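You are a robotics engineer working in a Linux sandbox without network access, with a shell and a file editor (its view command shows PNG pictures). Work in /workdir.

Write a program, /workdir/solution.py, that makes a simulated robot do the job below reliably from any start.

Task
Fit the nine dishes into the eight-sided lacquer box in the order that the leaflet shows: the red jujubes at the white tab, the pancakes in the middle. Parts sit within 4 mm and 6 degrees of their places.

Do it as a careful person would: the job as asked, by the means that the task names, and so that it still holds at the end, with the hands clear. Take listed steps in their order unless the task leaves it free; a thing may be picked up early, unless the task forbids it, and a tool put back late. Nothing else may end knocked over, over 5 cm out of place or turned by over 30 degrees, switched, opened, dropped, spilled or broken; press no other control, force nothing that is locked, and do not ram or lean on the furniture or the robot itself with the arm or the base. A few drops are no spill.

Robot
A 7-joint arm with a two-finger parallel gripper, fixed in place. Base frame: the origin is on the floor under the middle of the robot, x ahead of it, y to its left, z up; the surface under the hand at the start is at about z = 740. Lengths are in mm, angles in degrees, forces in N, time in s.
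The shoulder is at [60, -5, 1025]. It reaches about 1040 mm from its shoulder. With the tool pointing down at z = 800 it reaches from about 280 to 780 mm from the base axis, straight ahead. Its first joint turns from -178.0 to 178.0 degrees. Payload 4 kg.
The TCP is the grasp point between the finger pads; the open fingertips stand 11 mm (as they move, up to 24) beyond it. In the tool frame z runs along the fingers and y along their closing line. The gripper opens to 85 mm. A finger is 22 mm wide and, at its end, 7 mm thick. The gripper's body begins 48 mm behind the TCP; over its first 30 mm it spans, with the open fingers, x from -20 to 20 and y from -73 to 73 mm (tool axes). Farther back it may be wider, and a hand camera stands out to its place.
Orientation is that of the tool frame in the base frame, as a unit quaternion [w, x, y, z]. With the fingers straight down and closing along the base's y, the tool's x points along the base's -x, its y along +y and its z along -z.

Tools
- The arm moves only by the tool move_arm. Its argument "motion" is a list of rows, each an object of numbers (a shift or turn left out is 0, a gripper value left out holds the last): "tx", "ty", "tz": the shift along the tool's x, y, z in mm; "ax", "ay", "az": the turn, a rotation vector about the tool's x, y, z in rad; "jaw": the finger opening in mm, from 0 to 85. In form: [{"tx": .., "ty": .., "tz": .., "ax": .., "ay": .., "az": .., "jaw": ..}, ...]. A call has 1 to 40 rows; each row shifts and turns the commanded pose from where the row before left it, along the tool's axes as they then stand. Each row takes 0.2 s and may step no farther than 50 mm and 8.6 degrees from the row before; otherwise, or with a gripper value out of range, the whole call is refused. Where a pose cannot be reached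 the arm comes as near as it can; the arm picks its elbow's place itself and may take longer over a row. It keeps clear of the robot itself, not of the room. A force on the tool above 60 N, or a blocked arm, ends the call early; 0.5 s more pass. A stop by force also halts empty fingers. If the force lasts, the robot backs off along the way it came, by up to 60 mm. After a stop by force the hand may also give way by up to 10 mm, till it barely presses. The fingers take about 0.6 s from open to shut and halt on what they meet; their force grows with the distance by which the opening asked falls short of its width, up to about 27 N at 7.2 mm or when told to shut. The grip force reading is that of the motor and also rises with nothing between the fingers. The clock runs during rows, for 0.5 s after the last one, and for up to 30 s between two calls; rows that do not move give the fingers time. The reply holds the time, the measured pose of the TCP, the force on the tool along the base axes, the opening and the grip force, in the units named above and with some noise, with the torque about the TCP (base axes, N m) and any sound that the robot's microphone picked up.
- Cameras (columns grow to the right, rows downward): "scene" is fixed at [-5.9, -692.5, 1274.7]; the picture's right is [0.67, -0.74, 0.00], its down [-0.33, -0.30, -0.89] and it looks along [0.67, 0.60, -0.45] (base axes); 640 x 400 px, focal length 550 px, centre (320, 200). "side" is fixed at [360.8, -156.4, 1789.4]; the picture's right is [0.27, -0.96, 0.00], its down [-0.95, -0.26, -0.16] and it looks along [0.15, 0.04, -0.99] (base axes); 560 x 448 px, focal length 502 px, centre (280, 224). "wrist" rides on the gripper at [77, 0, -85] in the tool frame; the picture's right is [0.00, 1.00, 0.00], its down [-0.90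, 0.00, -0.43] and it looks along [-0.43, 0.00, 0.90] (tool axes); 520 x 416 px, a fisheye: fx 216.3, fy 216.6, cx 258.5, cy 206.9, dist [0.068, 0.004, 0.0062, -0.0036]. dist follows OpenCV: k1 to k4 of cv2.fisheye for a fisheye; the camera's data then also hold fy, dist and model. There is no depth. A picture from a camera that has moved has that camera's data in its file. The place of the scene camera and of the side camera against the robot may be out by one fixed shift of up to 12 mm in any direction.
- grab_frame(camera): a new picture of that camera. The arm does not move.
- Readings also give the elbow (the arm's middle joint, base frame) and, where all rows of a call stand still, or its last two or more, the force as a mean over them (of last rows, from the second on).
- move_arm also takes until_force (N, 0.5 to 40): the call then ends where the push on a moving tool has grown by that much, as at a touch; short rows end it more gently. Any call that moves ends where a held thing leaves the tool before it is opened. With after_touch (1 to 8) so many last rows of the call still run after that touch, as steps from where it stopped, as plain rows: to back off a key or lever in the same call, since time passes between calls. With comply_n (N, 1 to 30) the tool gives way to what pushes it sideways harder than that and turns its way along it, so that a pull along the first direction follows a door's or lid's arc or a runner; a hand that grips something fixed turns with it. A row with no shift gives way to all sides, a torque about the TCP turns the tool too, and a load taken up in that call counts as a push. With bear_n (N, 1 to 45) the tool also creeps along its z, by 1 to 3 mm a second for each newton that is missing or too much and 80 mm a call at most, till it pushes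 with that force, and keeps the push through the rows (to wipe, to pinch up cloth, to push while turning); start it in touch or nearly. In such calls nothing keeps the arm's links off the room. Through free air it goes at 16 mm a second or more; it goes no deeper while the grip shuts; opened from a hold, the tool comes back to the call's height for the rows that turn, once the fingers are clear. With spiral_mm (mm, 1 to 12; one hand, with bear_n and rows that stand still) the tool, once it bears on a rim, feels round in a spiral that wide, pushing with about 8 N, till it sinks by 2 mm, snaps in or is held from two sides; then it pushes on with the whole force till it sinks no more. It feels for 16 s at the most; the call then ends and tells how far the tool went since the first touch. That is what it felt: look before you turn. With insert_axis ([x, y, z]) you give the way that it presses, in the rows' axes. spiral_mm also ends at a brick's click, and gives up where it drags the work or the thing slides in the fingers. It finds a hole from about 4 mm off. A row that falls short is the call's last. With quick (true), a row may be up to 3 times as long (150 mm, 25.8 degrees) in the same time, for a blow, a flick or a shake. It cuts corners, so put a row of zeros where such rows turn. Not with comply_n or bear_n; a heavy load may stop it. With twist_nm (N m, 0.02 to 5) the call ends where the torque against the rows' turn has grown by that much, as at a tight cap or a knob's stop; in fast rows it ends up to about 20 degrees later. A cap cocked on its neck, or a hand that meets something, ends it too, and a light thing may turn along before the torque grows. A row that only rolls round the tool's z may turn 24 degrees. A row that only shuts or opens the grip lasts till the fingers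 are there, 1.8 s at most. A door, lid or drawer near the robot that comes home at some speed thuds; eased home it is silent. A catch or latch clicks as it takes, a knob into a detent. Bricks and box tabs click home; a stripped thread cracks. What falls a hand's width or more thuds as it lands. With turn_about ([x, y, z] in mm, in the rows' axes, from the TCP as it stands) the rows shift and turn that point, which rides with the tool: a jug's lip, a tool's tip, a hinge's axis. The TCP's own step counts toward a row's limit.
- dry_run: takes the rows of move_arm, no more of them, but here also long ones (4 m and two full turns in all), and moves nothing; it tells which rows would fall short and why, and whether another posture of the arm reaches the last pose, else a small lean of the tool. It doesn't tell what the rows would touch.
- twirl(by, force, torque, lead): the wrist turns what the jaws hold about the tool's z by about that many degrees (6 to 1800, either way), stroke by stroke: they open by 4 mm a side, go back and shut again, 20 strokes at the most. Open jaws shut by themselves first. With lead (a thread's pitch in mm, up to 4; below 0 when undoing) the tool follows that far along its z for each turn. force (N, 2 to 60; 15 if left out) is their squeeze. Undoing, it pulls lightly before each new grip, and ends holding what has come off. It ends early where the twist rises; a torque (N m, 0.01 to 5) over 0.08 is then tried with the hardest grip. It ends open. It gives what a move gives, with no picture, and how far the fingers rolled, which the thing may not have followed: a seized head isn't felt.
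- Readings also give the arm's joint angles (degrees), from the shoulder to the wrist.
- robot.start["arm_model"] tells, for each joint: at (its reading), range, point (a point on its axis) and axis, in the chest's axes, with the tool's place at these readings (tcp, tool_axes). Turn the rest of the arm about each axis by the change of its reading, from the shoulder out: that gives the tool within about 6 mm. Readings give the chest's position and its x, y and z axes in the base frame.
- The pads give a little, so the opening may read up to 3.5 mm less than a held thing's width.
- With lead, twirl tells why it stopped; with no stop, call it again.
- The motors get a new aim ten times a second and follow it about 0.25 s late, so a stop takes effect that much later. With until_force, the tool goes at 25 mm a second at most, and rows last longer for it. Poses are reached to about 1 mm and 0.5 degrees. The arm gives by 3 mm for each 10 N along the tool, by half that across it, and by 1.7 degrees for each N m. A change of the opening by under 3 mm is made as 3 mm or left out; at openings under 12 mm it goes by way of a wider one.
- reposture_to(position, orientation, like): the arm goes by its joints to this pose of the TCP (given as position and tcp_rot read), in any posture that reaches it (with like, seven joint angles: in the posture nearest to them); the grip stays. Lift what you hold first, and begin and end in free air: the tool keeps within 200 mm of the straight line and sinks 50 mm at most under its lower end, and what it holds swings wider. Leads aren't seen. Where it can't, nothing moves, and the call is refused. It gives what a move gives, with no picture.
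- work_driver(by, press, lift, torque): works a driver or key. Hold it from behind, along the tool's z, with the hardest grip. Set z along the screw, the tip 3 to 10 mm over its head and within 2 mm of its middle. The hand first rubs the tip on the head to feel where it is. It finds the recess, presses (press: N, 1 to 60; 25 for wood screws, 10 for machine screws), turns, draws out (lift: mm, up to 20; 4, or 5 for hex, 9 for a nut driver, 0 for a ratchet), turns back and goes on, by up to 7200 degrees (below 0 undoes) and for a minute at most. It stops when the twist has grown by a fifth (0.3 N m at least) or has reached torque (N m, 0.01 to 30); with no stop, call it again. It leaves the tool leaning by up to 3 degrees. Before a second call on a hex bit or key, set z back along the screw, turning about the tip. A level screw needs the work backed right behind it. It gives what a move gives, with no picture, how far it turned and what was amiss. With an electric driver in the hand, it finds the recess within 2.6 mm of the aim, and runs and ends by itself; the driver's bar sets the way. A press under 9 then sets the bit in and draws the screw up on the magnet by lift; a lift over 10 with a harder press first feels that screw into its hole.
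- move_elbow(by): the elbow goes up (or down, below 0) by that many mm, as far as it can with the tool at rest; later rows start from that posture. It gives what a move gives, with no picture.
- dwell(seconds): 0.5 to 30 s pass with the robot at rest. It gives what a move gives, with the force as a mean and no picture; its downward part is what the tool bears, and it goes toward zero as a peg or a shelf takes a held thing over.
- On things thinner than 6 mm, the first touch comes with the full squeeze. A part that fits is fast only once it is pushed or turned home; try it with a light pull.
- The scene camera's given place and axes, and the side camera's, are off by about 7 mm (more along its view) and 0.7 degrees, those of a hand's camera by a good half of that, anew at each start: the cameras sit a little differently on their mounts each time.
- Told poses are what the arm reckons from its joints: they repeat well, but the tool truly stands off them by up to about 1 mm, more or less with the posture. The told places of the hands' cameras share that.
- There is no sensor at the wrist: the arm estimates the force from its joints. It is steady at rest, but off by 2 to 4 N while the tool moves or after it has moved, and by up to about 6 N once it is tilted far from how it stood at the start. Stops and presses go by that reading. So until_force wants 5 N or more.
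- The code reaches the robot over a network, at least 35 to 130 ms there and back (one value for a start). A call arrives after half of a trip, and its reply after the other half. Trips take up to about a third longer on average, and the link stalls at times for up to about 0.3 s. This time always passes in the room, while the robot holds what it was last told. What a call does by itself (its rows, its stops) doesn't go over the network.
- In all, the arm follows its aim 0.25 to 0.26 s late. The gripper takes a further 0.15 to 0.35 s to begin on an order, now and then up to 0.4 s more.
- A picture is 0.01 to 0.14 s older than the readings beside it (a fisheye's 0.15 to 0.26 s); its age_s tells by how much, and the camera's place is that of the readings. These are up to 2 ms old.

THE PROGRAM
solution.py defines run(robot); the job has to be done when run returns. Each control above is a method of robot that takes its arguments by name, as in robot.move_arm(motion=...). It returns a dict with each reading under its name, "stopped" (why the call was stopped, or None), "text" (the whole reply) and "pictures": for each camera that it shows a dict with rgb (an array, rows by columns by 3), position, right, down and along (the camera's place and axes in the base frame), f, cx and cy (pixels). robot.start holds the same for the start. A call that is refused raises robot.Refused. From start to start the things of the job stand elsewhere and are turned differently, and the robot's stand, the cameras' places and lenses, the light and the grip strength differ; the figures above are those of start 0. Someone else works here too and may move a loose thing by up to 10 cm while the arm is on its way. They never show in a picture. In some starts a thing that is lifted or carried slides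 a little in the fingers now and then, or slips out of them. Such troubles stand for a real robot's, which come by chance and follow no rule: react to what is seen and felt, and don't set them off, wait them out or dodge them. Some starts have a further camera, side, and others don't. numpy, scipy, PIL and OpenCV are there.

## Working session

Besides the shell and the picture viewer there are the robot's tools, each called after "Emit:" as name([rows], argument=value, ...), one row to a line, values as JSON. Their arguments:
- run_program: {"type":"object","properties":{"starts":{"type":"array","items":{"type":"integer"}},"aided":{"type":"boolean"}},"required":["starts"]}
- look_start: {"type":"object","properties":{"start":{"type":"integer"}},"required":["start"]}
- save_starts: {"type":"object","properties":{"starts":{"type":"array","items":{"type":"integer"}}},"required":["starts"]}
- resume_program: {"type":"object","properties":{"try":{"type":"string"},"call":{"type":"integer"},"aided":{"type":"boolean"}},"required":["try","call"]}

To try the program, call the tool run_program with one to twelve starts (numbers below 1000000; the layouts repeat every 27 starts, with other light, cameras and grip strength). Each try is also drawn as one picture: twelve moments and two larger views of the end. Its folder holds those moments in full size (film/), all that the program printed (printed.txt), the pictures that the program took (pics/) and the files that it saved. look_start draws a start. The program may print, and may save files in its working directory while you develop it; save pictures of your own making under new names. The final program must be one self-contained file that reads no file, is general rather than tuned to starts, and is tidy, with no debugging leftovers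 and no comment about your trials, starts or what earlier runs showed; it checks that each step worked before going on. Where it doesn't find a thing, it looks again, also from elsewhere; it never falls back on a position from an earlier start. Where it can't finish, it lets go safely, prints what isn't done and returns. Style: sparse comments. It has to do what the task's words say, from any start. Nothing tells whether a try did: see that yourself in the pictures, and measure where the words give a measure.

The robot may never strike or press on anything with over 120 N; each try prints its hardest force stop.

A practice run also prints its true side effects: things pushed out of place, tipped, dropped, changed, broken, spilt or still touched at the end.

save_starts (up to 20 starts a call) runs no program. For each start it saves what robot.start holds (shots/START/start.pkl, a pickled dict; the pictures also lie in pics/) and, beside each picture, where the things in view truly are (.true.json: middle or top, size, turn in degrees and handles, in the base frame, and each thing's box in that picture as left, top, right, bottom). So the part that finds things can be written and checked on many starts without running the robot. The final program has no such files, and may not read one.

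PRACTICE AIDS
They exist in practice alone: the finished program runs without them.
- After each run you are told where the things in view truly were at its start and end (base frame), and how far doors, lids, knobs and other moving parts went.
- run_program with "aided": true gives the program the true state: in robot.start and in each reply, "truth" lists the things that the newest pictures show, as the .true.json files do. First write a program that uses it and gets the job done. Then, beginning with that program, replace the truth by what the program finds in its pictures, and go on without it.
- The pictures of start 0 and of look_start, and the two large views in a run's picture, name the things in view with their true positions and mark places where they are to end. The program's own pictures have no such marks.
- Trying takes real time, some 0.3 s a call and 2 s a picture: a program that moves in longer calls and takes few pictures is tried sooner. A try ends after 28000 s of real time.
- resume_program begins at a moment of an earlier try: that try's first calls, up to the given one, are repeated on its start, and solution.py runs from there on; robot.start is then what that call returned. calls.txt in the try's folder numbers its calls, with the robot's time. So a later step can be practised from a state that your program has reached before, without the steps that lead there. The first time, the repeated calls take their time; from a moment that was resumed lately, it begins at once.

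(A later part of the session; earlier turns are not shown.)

```bash
cd /workdir; cat part1.py
```

```text
"""Fits the nine dishes into the eight-sided lacquer box, guided by the wrist camera."""
from collections import namedtuple
from itertools import product

import cv2
import numpy as np
from scipy.fft import irfft2, rfft2
from scipy.optimize import linear_sum_assignment
from scipy.spatial.transform import Rotation

UP = np.array([0.0, 0.0, 1.0])
SHOULDER = np.array([60.0, 0.0, 1025.0])
WRIST = 309.5
CAMERA = np.array([77.0, 0.0, -85.0])
TABLE, TRAY, TRAY_RIM = 740.0, 744.0, 753.0
FOOT = 1.0
BOX_FLOOR = 12.0
RING = 59.5
HEADROOM = 28.0
HOVER = 46.0

# In the leaflet's order: anticlockwise from the white tab, the pancakes last.
# Colours are log(green), log(red / green) and log(green / blue).
FOODS = {
    "jujube": (4.10, 1.12, 0.12),
    "chestnut": (5.29, 0.18, 0.84),
    "sesame sweet": (4.33, 0.12, 0.03),
    "pine nut": (5.25, 0.11, 0.23),
    "ginkgo nut": (5.05, -0.33, 0.89),
    "persimmon": (4.95, 0.52, 0.73),
    "walnut": (4.26, 0.46, 0.46),
    "rice puff": (5.05, 0.38, -0.14),
    "pancake": (5.44, 0.03, 0.05),
}
WOOD = np.array([5.03, 0.23, 0.32])
LACQUER = np.array([3.6, 1.05, 0.15])


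def unit(v):
    return v / (np.linalg.norm(v, axis=-1, keepdims=True) + 1e-12)


def dot(a, b):
    return (a * b).sum(-1)


def wrap(angle, period=360.0):
    return (angle + period / 2) % period - period / 2


def spin(yaw):
    return Rotation.from_euler("z", yaw, degrees=True).as_matrix()


def level(point, height):
    return np.r_[point[:2], height], np.eye(3)


def octagon(apothem):
    angles = np.radians(np.arange(8) * 45 - 112.5)
    return np.c_[np.cos(angles), np.sin(angles)] * apothem / np.cos(np.pi / 8)


def finger_reach(opening):
    """How far the fingertips stand beyond the TCP."""
    return np.sqrt(57.15 ** 2 - (opening / 2 - 5.3) ** 2) - 32.6


# Kinds of edge, each with the mix of (red, green, lacquer) that rises across it.
# A FAINT edge is a dish's outline against the box's red floor; it may rise or fall.
TOP, BASE, CORNER, LIP, BRINK, FLOOR, FAINT = range(7)
CUES = np.array([(0, 0.8, -0.8)] * 3 + [(0, 0, -1.5)] + [(1, 0, 0)] * 2 + [(1.2, 0, 0)], np.float32)


class Shape:
    """An open-topped convex prism, with sample points along its edges."""

    def __init__(self, outline, height, wall, period, step, floor=None):
        self.outline, self.height, self.wall, self.period = np.array(outline, float), height, wall, period
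        count = len(self.outline)
        along = unit(np.roll(self.outline, -1, 0) - self.outline)
        self.normals = np.c_[along[:, 1], -along[:, 0], np.zeros(count)]
        self.offsets = dot(self.normals[:, :2], self.outline)
        self.radius = np.linalg.norm(self.outline, axis=1).max()
        before = np.roll(self.normals, 1, 0)
        outer = np.c_[self.outline, np.zeros(count)]
        inner = outer - wall * (before + self.normals) / (1 + dot(before, self.normals))[:, None]
        rows = []

        def edge(a, b, face, other, kind):
            for t in np.linspace(0.12, 0.88, max(2, int(np.linalg.norm(b - a) / step))):
                rows.append(np.r_[a + t * (b - a), unit(b - a), face, other, kind])

        for i, normal in enumerate(self.normals):
            side = [i, (i + 1) % count]
            edge(*outer[side] + height * UP, UP, normal, TOP)
            edge(*outer[side] + FOOT * UP, -UP, normal, BASE)
            edge(outer[i], outer[i] + height * UP, before[i], normal, CORNER)
            edge(*inner[side] + height * UP, UP, -normal, BRINK if floor else LIP)
            if floor:
                edge(*inner[side] + floor * UP, UP, -normal, FLOOR)
        rows = np.array(rows)
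        self.points, self.tangents, self.faces, self.others = np.split(rows[:, :12], 4, axis=1)
        self.kinds = rows[:, 12].astype(int)

    def outside(self, points):
        """Distance of local points beyond the outline, negative inside."""
        return (points @ self.normals.T - self.offsets).max(-1)


WEDGE = Shape([(-35.3, -28), (35.3, -28), (12.1, 28), (-12.1, 28)], 32, 3.0, 360, 4)
DRUM = Shape(octagon(29.5), 46, 2.8, 45, 4)
BOX = Shape(octagon(95.5), 26, 8.2, 45, 6, floor=BOX_FLOOR)


class Body:
    """A shape at a pose; pos is the middle of its underside."""

    def __init__(self, shape, pos, rot):
        self.shape, self.pos, self.rot = shape, np.array(pos, float), np.array(rot, float)

    def copy(self):
        return Body(self.shape, self.pos, self.rot)

    def world(self, local):
        return np.asarray(local) @ self.rot.T + self.pos

    def local(self, points):
        return (np.asarray(points) - self.pos) @ self.rot

    @property
    def top(self):
        return self.world(self.shape.height * UP)

    @property
    def centre(self):
        return (self.pos + self.top) / 2

    @property
    def lowest(self):
        return self.world(self.shape.points)[:, 2].min()

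    @property
    def highest(self):
        return self.world(self.shape.points)[:, 2].max()

    @property
    def yaw(self):
        return np.degrees(np.arctan2(self.rot[1, 0] - self.rot[0, 1], self.rot[0, 0] + self.rot[1, 1]))

    @property
    def tilt(self):
        return np.degrees(np.arccos(np.clip(self.rot[2, 2], -1, 1)))

    def turned(self, rot):
        """A copy with these axes and the same centre."""
        return Body(self.shape, self.centre - self.shape.height / 2 * rot[:, 2], rot)

    def shift(self, step, pivot):
        turn = Rotation.from_rotvec(step[3:]).as_matrix()
        self.pos, self.rot = pivot + turn @ (self.pos - pivot) + step[:3], turn @ self.rot

    def hides(self, eye, points, margin):
        shape = self.shape
        start, ends = self.local(eye), self.local(points)
        normals = np.r_[shape.normals, [UP, -UP]]
        room = np.r_[shape.offsets + margin, shape.height + margin, margin] - normals @ start
        rate = (ends - start) @ normals.T
        cut = room / np.where(np.abs(rate) < 1e-9, 1e-9, rate)
        enter = np.where(rate < 0, cut, 0).max(1)
        leave = np.where(rate >= 0, cut, 1).min(1)
        hidden = enter < np.minimum(leave, 1)
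        if shape is BOX:
            mouth = start + (ends - start) * cut[:, [-2]]
            hollow = (shape.outside(mouth) < -shape.wall - margin) & (shape.outside(ends) < 1 - shape.wall)
            hidden &= ~hollow
        return hidden


def gap(a, b):
    return np.linalg.norm((a.top - b.top)[:2])


class Mount:
    """How the camera sits off its told place, and how far blur pulls outlines inward."""

    def __init__(self):
        self.offset = np.zeros(6)
        self.bleed = 0.3


class View:
    def __init__(self, picture, tool_pos, tool_rot, opening, mount):
        self.picture, self.mount = picture, mount
        self.tool_pos, self.tool_rot, self.opening = tool_pos, tool_rot, opening
        self.rgb = picture["rgb"].astype(np.float32)
        self.log = np.log(cv2.GaussianBlur(self.rgb, (0, 0), 0.7) + 6)
        red, green, blue = cv2.split(self.rgb)
        self.cues = cv2.merge([red, green, red - green - abs(green - blue)])
        self.cues /= np.sqrt(cv2.GaussianBlur(self.rgb.mean(2), (0, 0), 12) + 20)[..., None]
        smooth = cv2.GaussianBlur(self.cues, (0, 0), 0.7)
        self.slopes = [cv2.Sobel(smooth, cv2.CV_32F, *d) / 8 for d in ((1, 0), (0, 1))]
        self.update()

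    def update(self):
        told = np.array([self.picture[k] for k in ("right", "down", "along")], float).T
        self.eye = np.array(self.picture["position"], float) + told @ self.mount.offset[:3]
        self.rot = told @ Rotation.from_rotvec(self.mount.offset[3:]).as_matrix()
        self.mask = self.clear_pixels()

    def project(self, points):
        lens = self.picture
        ray = (np.asarray(points) - self.eye) @ self.rot
        off = np.hypot(ray[..., 0], ray[..., 1]) + 1e-9
        angle = np.minimum(np.arctan2(off, ray[..., 2]), 1.5)
        scale = angle * np.polyval([*lens["dist"][::-1], 1], angle ** 2) / off
        return ray[..., :2] * scale[..., None] * (lens["f"], lens["fy"]) + (lens["cx"], lens["cy"])

    def clear_pixels(self):
        """The part of the picture that lies within the lens and is not covered by the hand."""
        rows, cols = self.rgb.shape[:2]
        mask = np.zeros((rows, cols), np.uint8)
        cv2.circle(mask, (cols // 2, rows // 2), cols // 2 - 12, 1, -1)
        mask[:4] = mask[-4:] = 0
        half, tip = self.opening / 2, finger_reach(self.opening)
        parts = [[(x, y, z) for x in (-30, 30) for y in (-40, 40) for z in (-68, -110)]]
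        for side in (-1, 1):
            pad = [(11, half, tip), (11, half + 8, tip), (11, half, tip - 38), (11, half + 15, tip - 38)]
            link = [(15, half + 4, tip - 38), (15, half + 30, tip - 42), (20, 4, -80), (20, 80, -75)]
            parts += [[(s * x, side * y, z) for x, y, z in part for s in (-1, 1)] for part in (pad, link)]
        for part in parts:
            corners = np.array(part) @ self.tool_rot.T + self.tool_pos
            pixels = self.project(np.r_[corners, ((corners[:, None] + corners) / 2).reshape(-1, 3)])
            cv2.fillConvexPoly(mask, cv2.convexHull(pixels.round().astype(np.int32)), 0)
        return cv2.erode(mask, np.ones((5, 5), np.uint8))

    def sample(self, image, pixels, order=cv2.INTER_LINEAR):
        grid = pixels.reshape(len(pixels), -1, 2).astype(np.float32)
        return cv2.remap(image, grid, None, order).reshape(pixels.shape[:-1] + image.shape[2:])

    def sees(self, points, others=()):
        seen = self.sample(self.mask, self.project(points), cv2.INTER_NEAREST) > 0
        for other in others:
            seen &= ~other.hides(self.eye, points, 2.0)
        return seen

    def grain(self, grid):
        """The edges' direction on a grid of points, as the cosine and sine of twice their angle."""
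        pixels = self.project(grid)
        plan = self.sample(self.log, pixels)
        gx, gy = (cv2.Sobel(plan, cv2.CV_32F, *d) / 8 for d in ((1, 0), (0, 1)))
        xx, yy, xy = (cv2.GaussianBlur(m.sum(2), (0, 0), 0.8) for m in (gx * gx, gy * gy, gx * gy))
        return np.array([xx - yy, 2 * xy]) * self.sample(self.mask, pixels, cv2.INTER_NEAREST) / (xx + yy + 0.02)

    def colours(self, points):
        red, green, blue = np.moveaxis(self.sample(self.log, self.project(points)), -1, 0)
        return np.stack([green, red - green, green - blue], -1)


def outline(view, body, others):
    """The body's visible edge points: their kinds, pixels, normals and pixels per mm of shift."""
    shape = body.shape
    rays = body.local(view.eye) - shape.points
    front, side = dot(unit(rays), shape.faces), dot(unit(rays), shape.others)
    kinds = shape.kinds
    keep = np.select([kinds == LIP, kinds == FLOOR], [front > 0.3, side > 0.12], front * side < 0)
    keep &= (kinds != CORNER) | (np.minimum(abs(front), abs(side)) > 0.04)
    across = np.cross(shape.tangents, rays)
    across *= np.sign(dot(across, shape.faces * (kinds < LIP)[:, None] + shape.others))[:, None]
    points, kinds = body.world(shape.points[keep]), shape.kinds[keep]
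    if len(points):
        seen = view.sees(points, others)
        points, kinds, across = points[seen], kinds[seen], across[keep][seen] @ body.rot.T
    if not len(points):
        return None
    for box in (other for other in others if other.shape is BOX):
        behind = points + (points - view.eye) * (TABLE + BOX_FLOOR - points[:, 2:]) / (points[:, 2:] - view.eye[2])
        kinds[(kinds < LIP) & (BOX.outside(box.local(behind)) < -BOX.wall)] = FAINT
    pixels = view.project(points)
    jacobian = (view.project(points[:, None] + 0.1 * np.eye(3)) - pixels[:, None]) / 0.1
    tangent = unit(np.einsum("nij,ni->nj", jacobian, shape.tangents[keep][seen] @ body.rot.T))
    normal = np.c_[-tangent[:, 1], tangent[:, 0]]
    normal *= np.sign(dot(normal, np.einsum("nij,ni->nj", jacobian, across)))[:, None]
    return points, kinds, pixels, normal, jacobian


def measure(view, body, others, reach):
    """Looks for the body's edges within reach (pixels) of where they should be."""
    found = outline(view, body, others)
    if found is None:
        return None
    points, kinds, pixels, normal, jacobian = found
    slope = np.einsum("nij,nj->ni", jacobian, normal)
    steps = np.arange(-np.ceil(reach) - 1.5, np.ceil(reach) + 1.6, 0.5)
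    line = pixels[:, None] + steps[:, None] * normal[:, None]
    aside = np.c_[-normal[:, 1], normal[:, 0]][:, None]
    profile = sum(view.sample(view.cues, line + k * aside, cv2.INTER_CUBIC) for k in (-1, 0, 1)) / 3
    strength = dot(profile[:, 3:] - profile[:, :-3], CUES[kinds, None])
    strength[kinds == FAINT] = abs(strength[kinds == FAINT])
    steps = (steps[3:] + steps[:-3]) / 2
    middle = strength[:, 1:-1]
    peaks = (middle >= strength[:, :-2]) & (middle > strength[:, 2:])
    best = (middle * peaks * np.exp(-(steps[1:-1] / reach) ** 2)).argmax(1)
    rows = np.arange(len(points))
    low, peak, high = (strength[rows, best + k] for k in range(3))
    miss = steps[best + 1] + 0.25 * (low - high) / np.minimum(low - 2 * peak + high, -1e-6)
    weight = np.clip((peak - 0.4) / 1.6, 0, 1) * peaks[rows, best]
    return points, kinds, slope, np.where(weight > 0, miss + view.mount.bleed * (kinds != LIP), 0), weight


def fit(views, group, others, spread, reaches=(5, 3, 2, 1.5, 1.5), axes=np.eye(3)):
    """Moves a rigid group of bodies onto its edges in the views.

    spread: how far it may be off along the axes (mm) and about them (degrees).
    Returns the share of its edge points that then match.
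    """
    prior = 1 / (np.array(spread) * np.r_[1, 1, 1, [np.pi / 180] * 3]) ** 2
    moved, share = np.zeros(6), 0.0
    for reach in reaches:
        pivot = group[0].top
        found = [measure(view, body, [b for b in [*group, *others] if b is not body], reach)
                 for view in views for body in group]
        found = [f for f in found if f]
        if not found:
            return 0.0
        points, kinds, slope, miss, weight = (np.concatenate(column) for column in zip(*found))
        worth = np.where(kinds == LIP, 0.5, 1.0)
        jacobian = np.c_[slope @ axes, np.cross(points - pivot, slope) @ axes]
        step = solve(jacobian, miss, weight * worth, prior, moved, reach)
        for body in group:
            body.shift(np.r_[axes @ step[:3], axes @ step[3:]], pivot)
        moved += step
        share = (abs(miss - jacobian @ step) < 1) * np.minimum(3 * weight, 1) @ worth / max(worth.sum(), 20)
    return share


def solve(jacobian, miss, weight, prior, moved, reach):
    """A robust least-squares step."""
    step = np.zeros(len(prior))
    for scale in (reach, reach / 2, reach / 3, reach / 3):
        trust = weight / (1 + ((miss - jacobian @ step) / scale) ** 2)
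        weighted = jacobian.T * trust
        step = np.linalg.solve(weighted @ jacobian + np.diag(prior), weighted @ miss - prior * moved)
    return step


def spot_box(view):
    """The box as the view shows it, or None."""
    boxes = candidates([view], BOX, [level(view.eye, TABLE + BOX.height)], 600, 6)
    shares = [fit([view], [box], [], (8, 8, 6, 0.5, 0.5, 5)) for box in boxes]
    return boxes[np.argmax(shares)] if max(shares, default=0) > 0.6 else None


def align(views, mount):
    """A first estimate of the camera's seat, and of the box, from where each view shows the box."""
    seen = [(view, box) for view, box in zip(views, map(spot_box, views)) if box]
    if len(seen) < 3:
        return None
    rows = np.concatenate([np.c_[np.eye(3)[:, :2], -view.rot] for view, _ in seen])
    result = np.linalg.lstsq(rows, np.concatenate([box.pos - TABLE * UP for _, box in seen]), rcond=None)[0]
    mount.offset[:3] += result[2:]
    for view in views:
        view.update()
    return Body(BOX, [*result[:2], TABLE], spin(seen[0][1].yaw))


def calibrate(views, bodies, mount, reaches=(4, 3, 2, 1.5, 1.5)):
    """Finds the camera's true seat from views of the box, on the table, and of any dishes."""
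    count = 7 + 4 * len(bodies)
    spreads = [(10, 10, 0.01 if body.shape is BOX else 3, 0.2) for body in bodies]
    prior = 1 / np.r_[[4.0] * 3, [0.012] * 3, 0.3, np.ravel(spreads)] ** 2
    moved = np.zeros(count)
    for reach in reaches:
        blocks = []
        for view in views:
            for k, body in enumerate(bodies):
                found = measure(view, body, [b for b in bodies if b is not body], reach)
                if found:
                    points, kinds, slope, miss, weight = found
                    jacobian = np.zeros((len(points), count))
                    jacobian[:, :6] = -np.c_[slope @ view.rot, np.cross(points - view.eye, slope) @ view.rot]
                    jacobian[:, 6] = -1.0 * (reach < 3) * (kinds != LIP)
                    jacobian[:, 7 + 4 * k:11 + 4 * k] = np.c_[slope, np.cross(points - body.pos, slope)[:, 2]]
                    blocks.append((jacobian, miss, weight * ((kinds < LIP) | (reach < 3))))
        jacobian, miss, weight = (np.concatenate(column) for column in zip(*blocks))
        step = solve(jacobian, miss, weight, prior, moved, reach)
        moved += step
        mount.offset += step[:6]
        mount.bleed += step[6]
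        for body, change in zip(bodies, step[7:].reshape(-1, 4)):
            body.shift(np.r_[change[:3], 0, 0, change[3]], body.pos)
        for view in views:
            view.update()
    return np.mean((abs(miss - jacobian @ step) < 1) & (weight > 0))


def candidates(views, shape, planes, half, count):
    """The poses whose rim, lying in one of the planes (middle, axes), best follows the pictures' edges."""
    cell = 4.0 if shape is BOX else 2.0
    axis = np.arange(-half, half, cell)
    flat = np.stack(np.meshgrid(axis, axis, 0.0), -1)[:, :, 0]
    rim, yaws = shape.kinds == TOP, np.arange(0, shape.period, 5.0)
    kernels = np.zeros((len(yaws), len(axis), len(axis)), np.complex64)
    for kernel, yaw in zip(kernels, yaws):
        points, normals = shape.points[rim] @ spin(yaw).T, shape.others[rim] @ spin(yaw).T
        cols, rows = np.round((normals - points)[:, :2] / cell).astype(int).T
        np.add.at(kernel, (rows, cols), (normals @ [1, 1j, 0]) ** 2 / rim.sum())
    spectra = rfft2(kernels.real), rfft2(kernels.imag)
    found = []
    for middle, axes in planes:
        grid = flat @ axes.T + middle
        maps = sum(view.grain(grid) for view in views) / len(views)
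        scores = irfft2(sum(rfft2(image) * spectrum for image, spectrum in zip(maps, spectra)), maps.shape[1:])
        best = scores.max(0)
        for row, col in np.argwhere((best == cv2.dilate(best, np.ones((7, 7)))) & (best > 0.2)):
            found.append((best[row, col], grid[row, col], axes, yaws[scores[:, row, col].argmax()]))
    found.sort(key=lambda item: -item[0])
    return [Body(shape, top - shape.height * axes[:, 2], axes @ spin(yaw)) for _, top, axes, yaw in found[:count]]


def agreement(views, body, others, shifts):
    """For each shift of the body, how well the pictures' gradients follow its edges."""
    total, count = np.zeros(len(shifts)), 0.0
    for view in views:
        found = outline(view, body, others)
        if found:
            _, kinds, pixels, normal, jacobian = found
            shifted = pixels + np.einsum("si,nij->snj", shifts, jacobian)
            gx, gy = (dot(view.sample(slope, shifted), CUES[kinds]) for slope in view.slopes)
            across, along = gx * normal[:, 0] + gy * normal[:, 1], gy * normal[:, 0] - gx * normal[:, 1]
            across = np.where(kinds == FAINT, abs(across), np.maximum(across, 0))
            total += ((across - abs(along)) / (np.hypot(gx, gy) + 0.7)).sum(1)
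            count += len(kinds)
    return total / max(count, 20)


def seek(views, body, others, half, turn, spread):
    """The best pose within half (mm) and turn (degrees) of the body's, with its share of matching edges."""
    axis = np.arange(-half, half + 1, 2.0)
    shifts = np.stack(np.meshgrid(axis, axis, 0.0), -1).reshape(-1, 3)
    trials, scores = [], []
    for yaw in np.linspace(-turn, turn, 2 * int(np.ceil(turn / 7.5)) + 1):
        trial = body.turned(spin(yaw) @ body.rot)
        score = agreement(views, trial, others, shifts)
        trial.pos += shifts[score.argmax()]
        trials.append(trial)
        scores.append(score.max())
    best = np.argsort(scores)[::-1][:3]
    return max(((fit(views, [trials[k]], others, spread, (3, 2, 1.5, 1.5)), trials[k]) for k in best),
               key=lambda result: result[0])


def food_colour(views, dish, others):
    """The median colour of the dish's contents, or None if too little of them shows."""
    shape = dish.shape
    local = np.mgrid[-30:31:3, -30:31:3, shape.height - 3:shape.height - 2].reshape(3, -1).T
    points = dish.world(local[shape.outside(local) < -8])
    colours = [colour for view in views if unit(view.eye - dish.top) @ dish.rot[:, 2] > 0.2
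               for colour in view.colours(points)[view.sees(points, others)]]
    return np.median(colours, 0) if len(colours) > 0.4 * len(points) else None


def facing(views, body):
    """The views that show the body from not too flat an angle."""
    return [view for view in views if unit(view.eye - body.top)[2] > 0.6 and view.sees(body.top[None])[0]]


def find_dishes(views, known):
    """The dishes in the views besides the known bodies, each with its share of matching edges."""
    found = []
    for view in views:
        for shape, count in ((WEDGE, 14), (DRUM, 3)):
            tried = []
            for guess in candidates([view], shape, [level(view.eye, TRAY + shape.height)], 256, count):
                sure = [dish for share, dish in found if share > 0.8] + [b for b in known if b.shape is not BOX]
                if any(gap(guess, b) < 25 for b in sure) or any(gap(guess, b) < 9 for b in tried):
                    continue
                tried.append(guess)
                share, dish = seek(facing(views, guess), guess, known, 10, shape.period / 2, (4, 4, 4, 1, 1, 6))
                if share > 0.55:
                    found.append((share, dish))
    kept = []
    for share, dish in sorted(found, key=lambda item: -item[0]):
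        if all(gap(dish, other) > 35 for _, other in kept):
            kept.append((share, dish))
    return kept


def unlike(colour, wanted):
    return np.inf if colour is None else np.linalg.norm((colour - wanted) / (0.45, 0.15, 0.15))


def find_fallen(views, last, colour, others):
    """The dish of this colour near its last place, at any height and leaning any way, or None."""
    shape, planes = last.shape, []
    for lean in np.mgrid[-42:43:14, -42:43:14, 0:1].reshape(3, -1).T:
        axes = Rotation.from_rotvec(lean, degrees=True).as_matrix()
        if axes[2, 2] > 0.7:
            spare = 45 * np.linalg.norm(axes[:2, 2]) / axes[2, 2]
            planes += [(np.r_[last.top[:2], TABLE + shape.height + z], axes) for z in np.arange(-spare, 50 + spare, 6)]
    results = []
    for guess in candidates(views, shape, planes, 112, 600):
        if guess.lowest < TABLE - 8 or unlike(food_colour(views, guess, []), colour) > 3.5:
            continue
        share = fit(views, [guess], others, (4, 4, 5, 8, 8, 6), (4, 3, 2, 1.5, 1.5))
        results.append((share - unlike(food_colour(views, guess, others), colour) / 20, guess))
        if len(results) == 40:
            break
    return max(results, key=lambda result: result[0], default=(0, last))


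def find_toppled(views, last, colour, others):
    """The dish near its last place, lying on a side or leaning steeply, or None."""
    shape = last.shape
    grid = np.mgrid[-100:101:4, -100:101:4, 0:1].reshape(3, -1).T + [*last.pos[:2], TABLE + 28]
    red = np.mean([(view.colours(grid)[:, 1] > 0.7) & view.sees(grid) for view in views], 0)
    red *= np.all([body.shape.outside(body.local(grid)) > 6 for body in others], 0)
    red = cv2.GaussianBlur(red.reshape(51, 51), (0, 0), 4)
    if red.max() < 0.2:
        return 0, last
    spot, results = grid[red.argmax()], []
    for normal in shape.normals[:3 if shape is WEDGE else 1]:
        for tilt in (55, 72, 90, 108):
            guess = Body(shape, spot - shape.height / 2 * UP, np.eye(3))
            guess = guess.turned(Rotation.from_rotvec(tilt * np.cross(UP, normal), degrees=True).as_matrix())
            guess.pos[2] += TABLE + 2 - guess.lowest
            results.append(seek(views, guess, others, 20, 180, (4, 4, 4, 6, 6, 6)))
    share, dish = max(results, key=lambda result: result[0])
    ways = dish, dish.turned(dish.rot * (-1, 1, -1))
    faces = [food_colour(views, way, others) for way in ways]
    bare = [0 if face is None else unlike(face, colour) - unlike(face, LACQUER) for face in faces]
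    return share - 0.15, ways[np.argmin(bare)]


def face_tab(views, box):
    """Turns the box's frame so that its -y side carries the white tab; False if none stands out."""
    local = np.array([(x, -104, 16) for x in (-11, 0, 11, -30, 30)], float)
    scores = []
    for k in range(8):
        points = box.world(local @ spin(45 * k).T)
        blues = [view.sample(view.log, view.project(points))[:, 2] for view in views
                 if view.sees(points).all() and not box.hides(view.eye, points, 0).any()]
        scores.append(np.median([b[:3].min() - b[3:].max() for b in blues]) if blues else 0)
    box.rot = spin(45 * np.argmax(scores)) @ box.rot
    return max(scores) > 0.15
```

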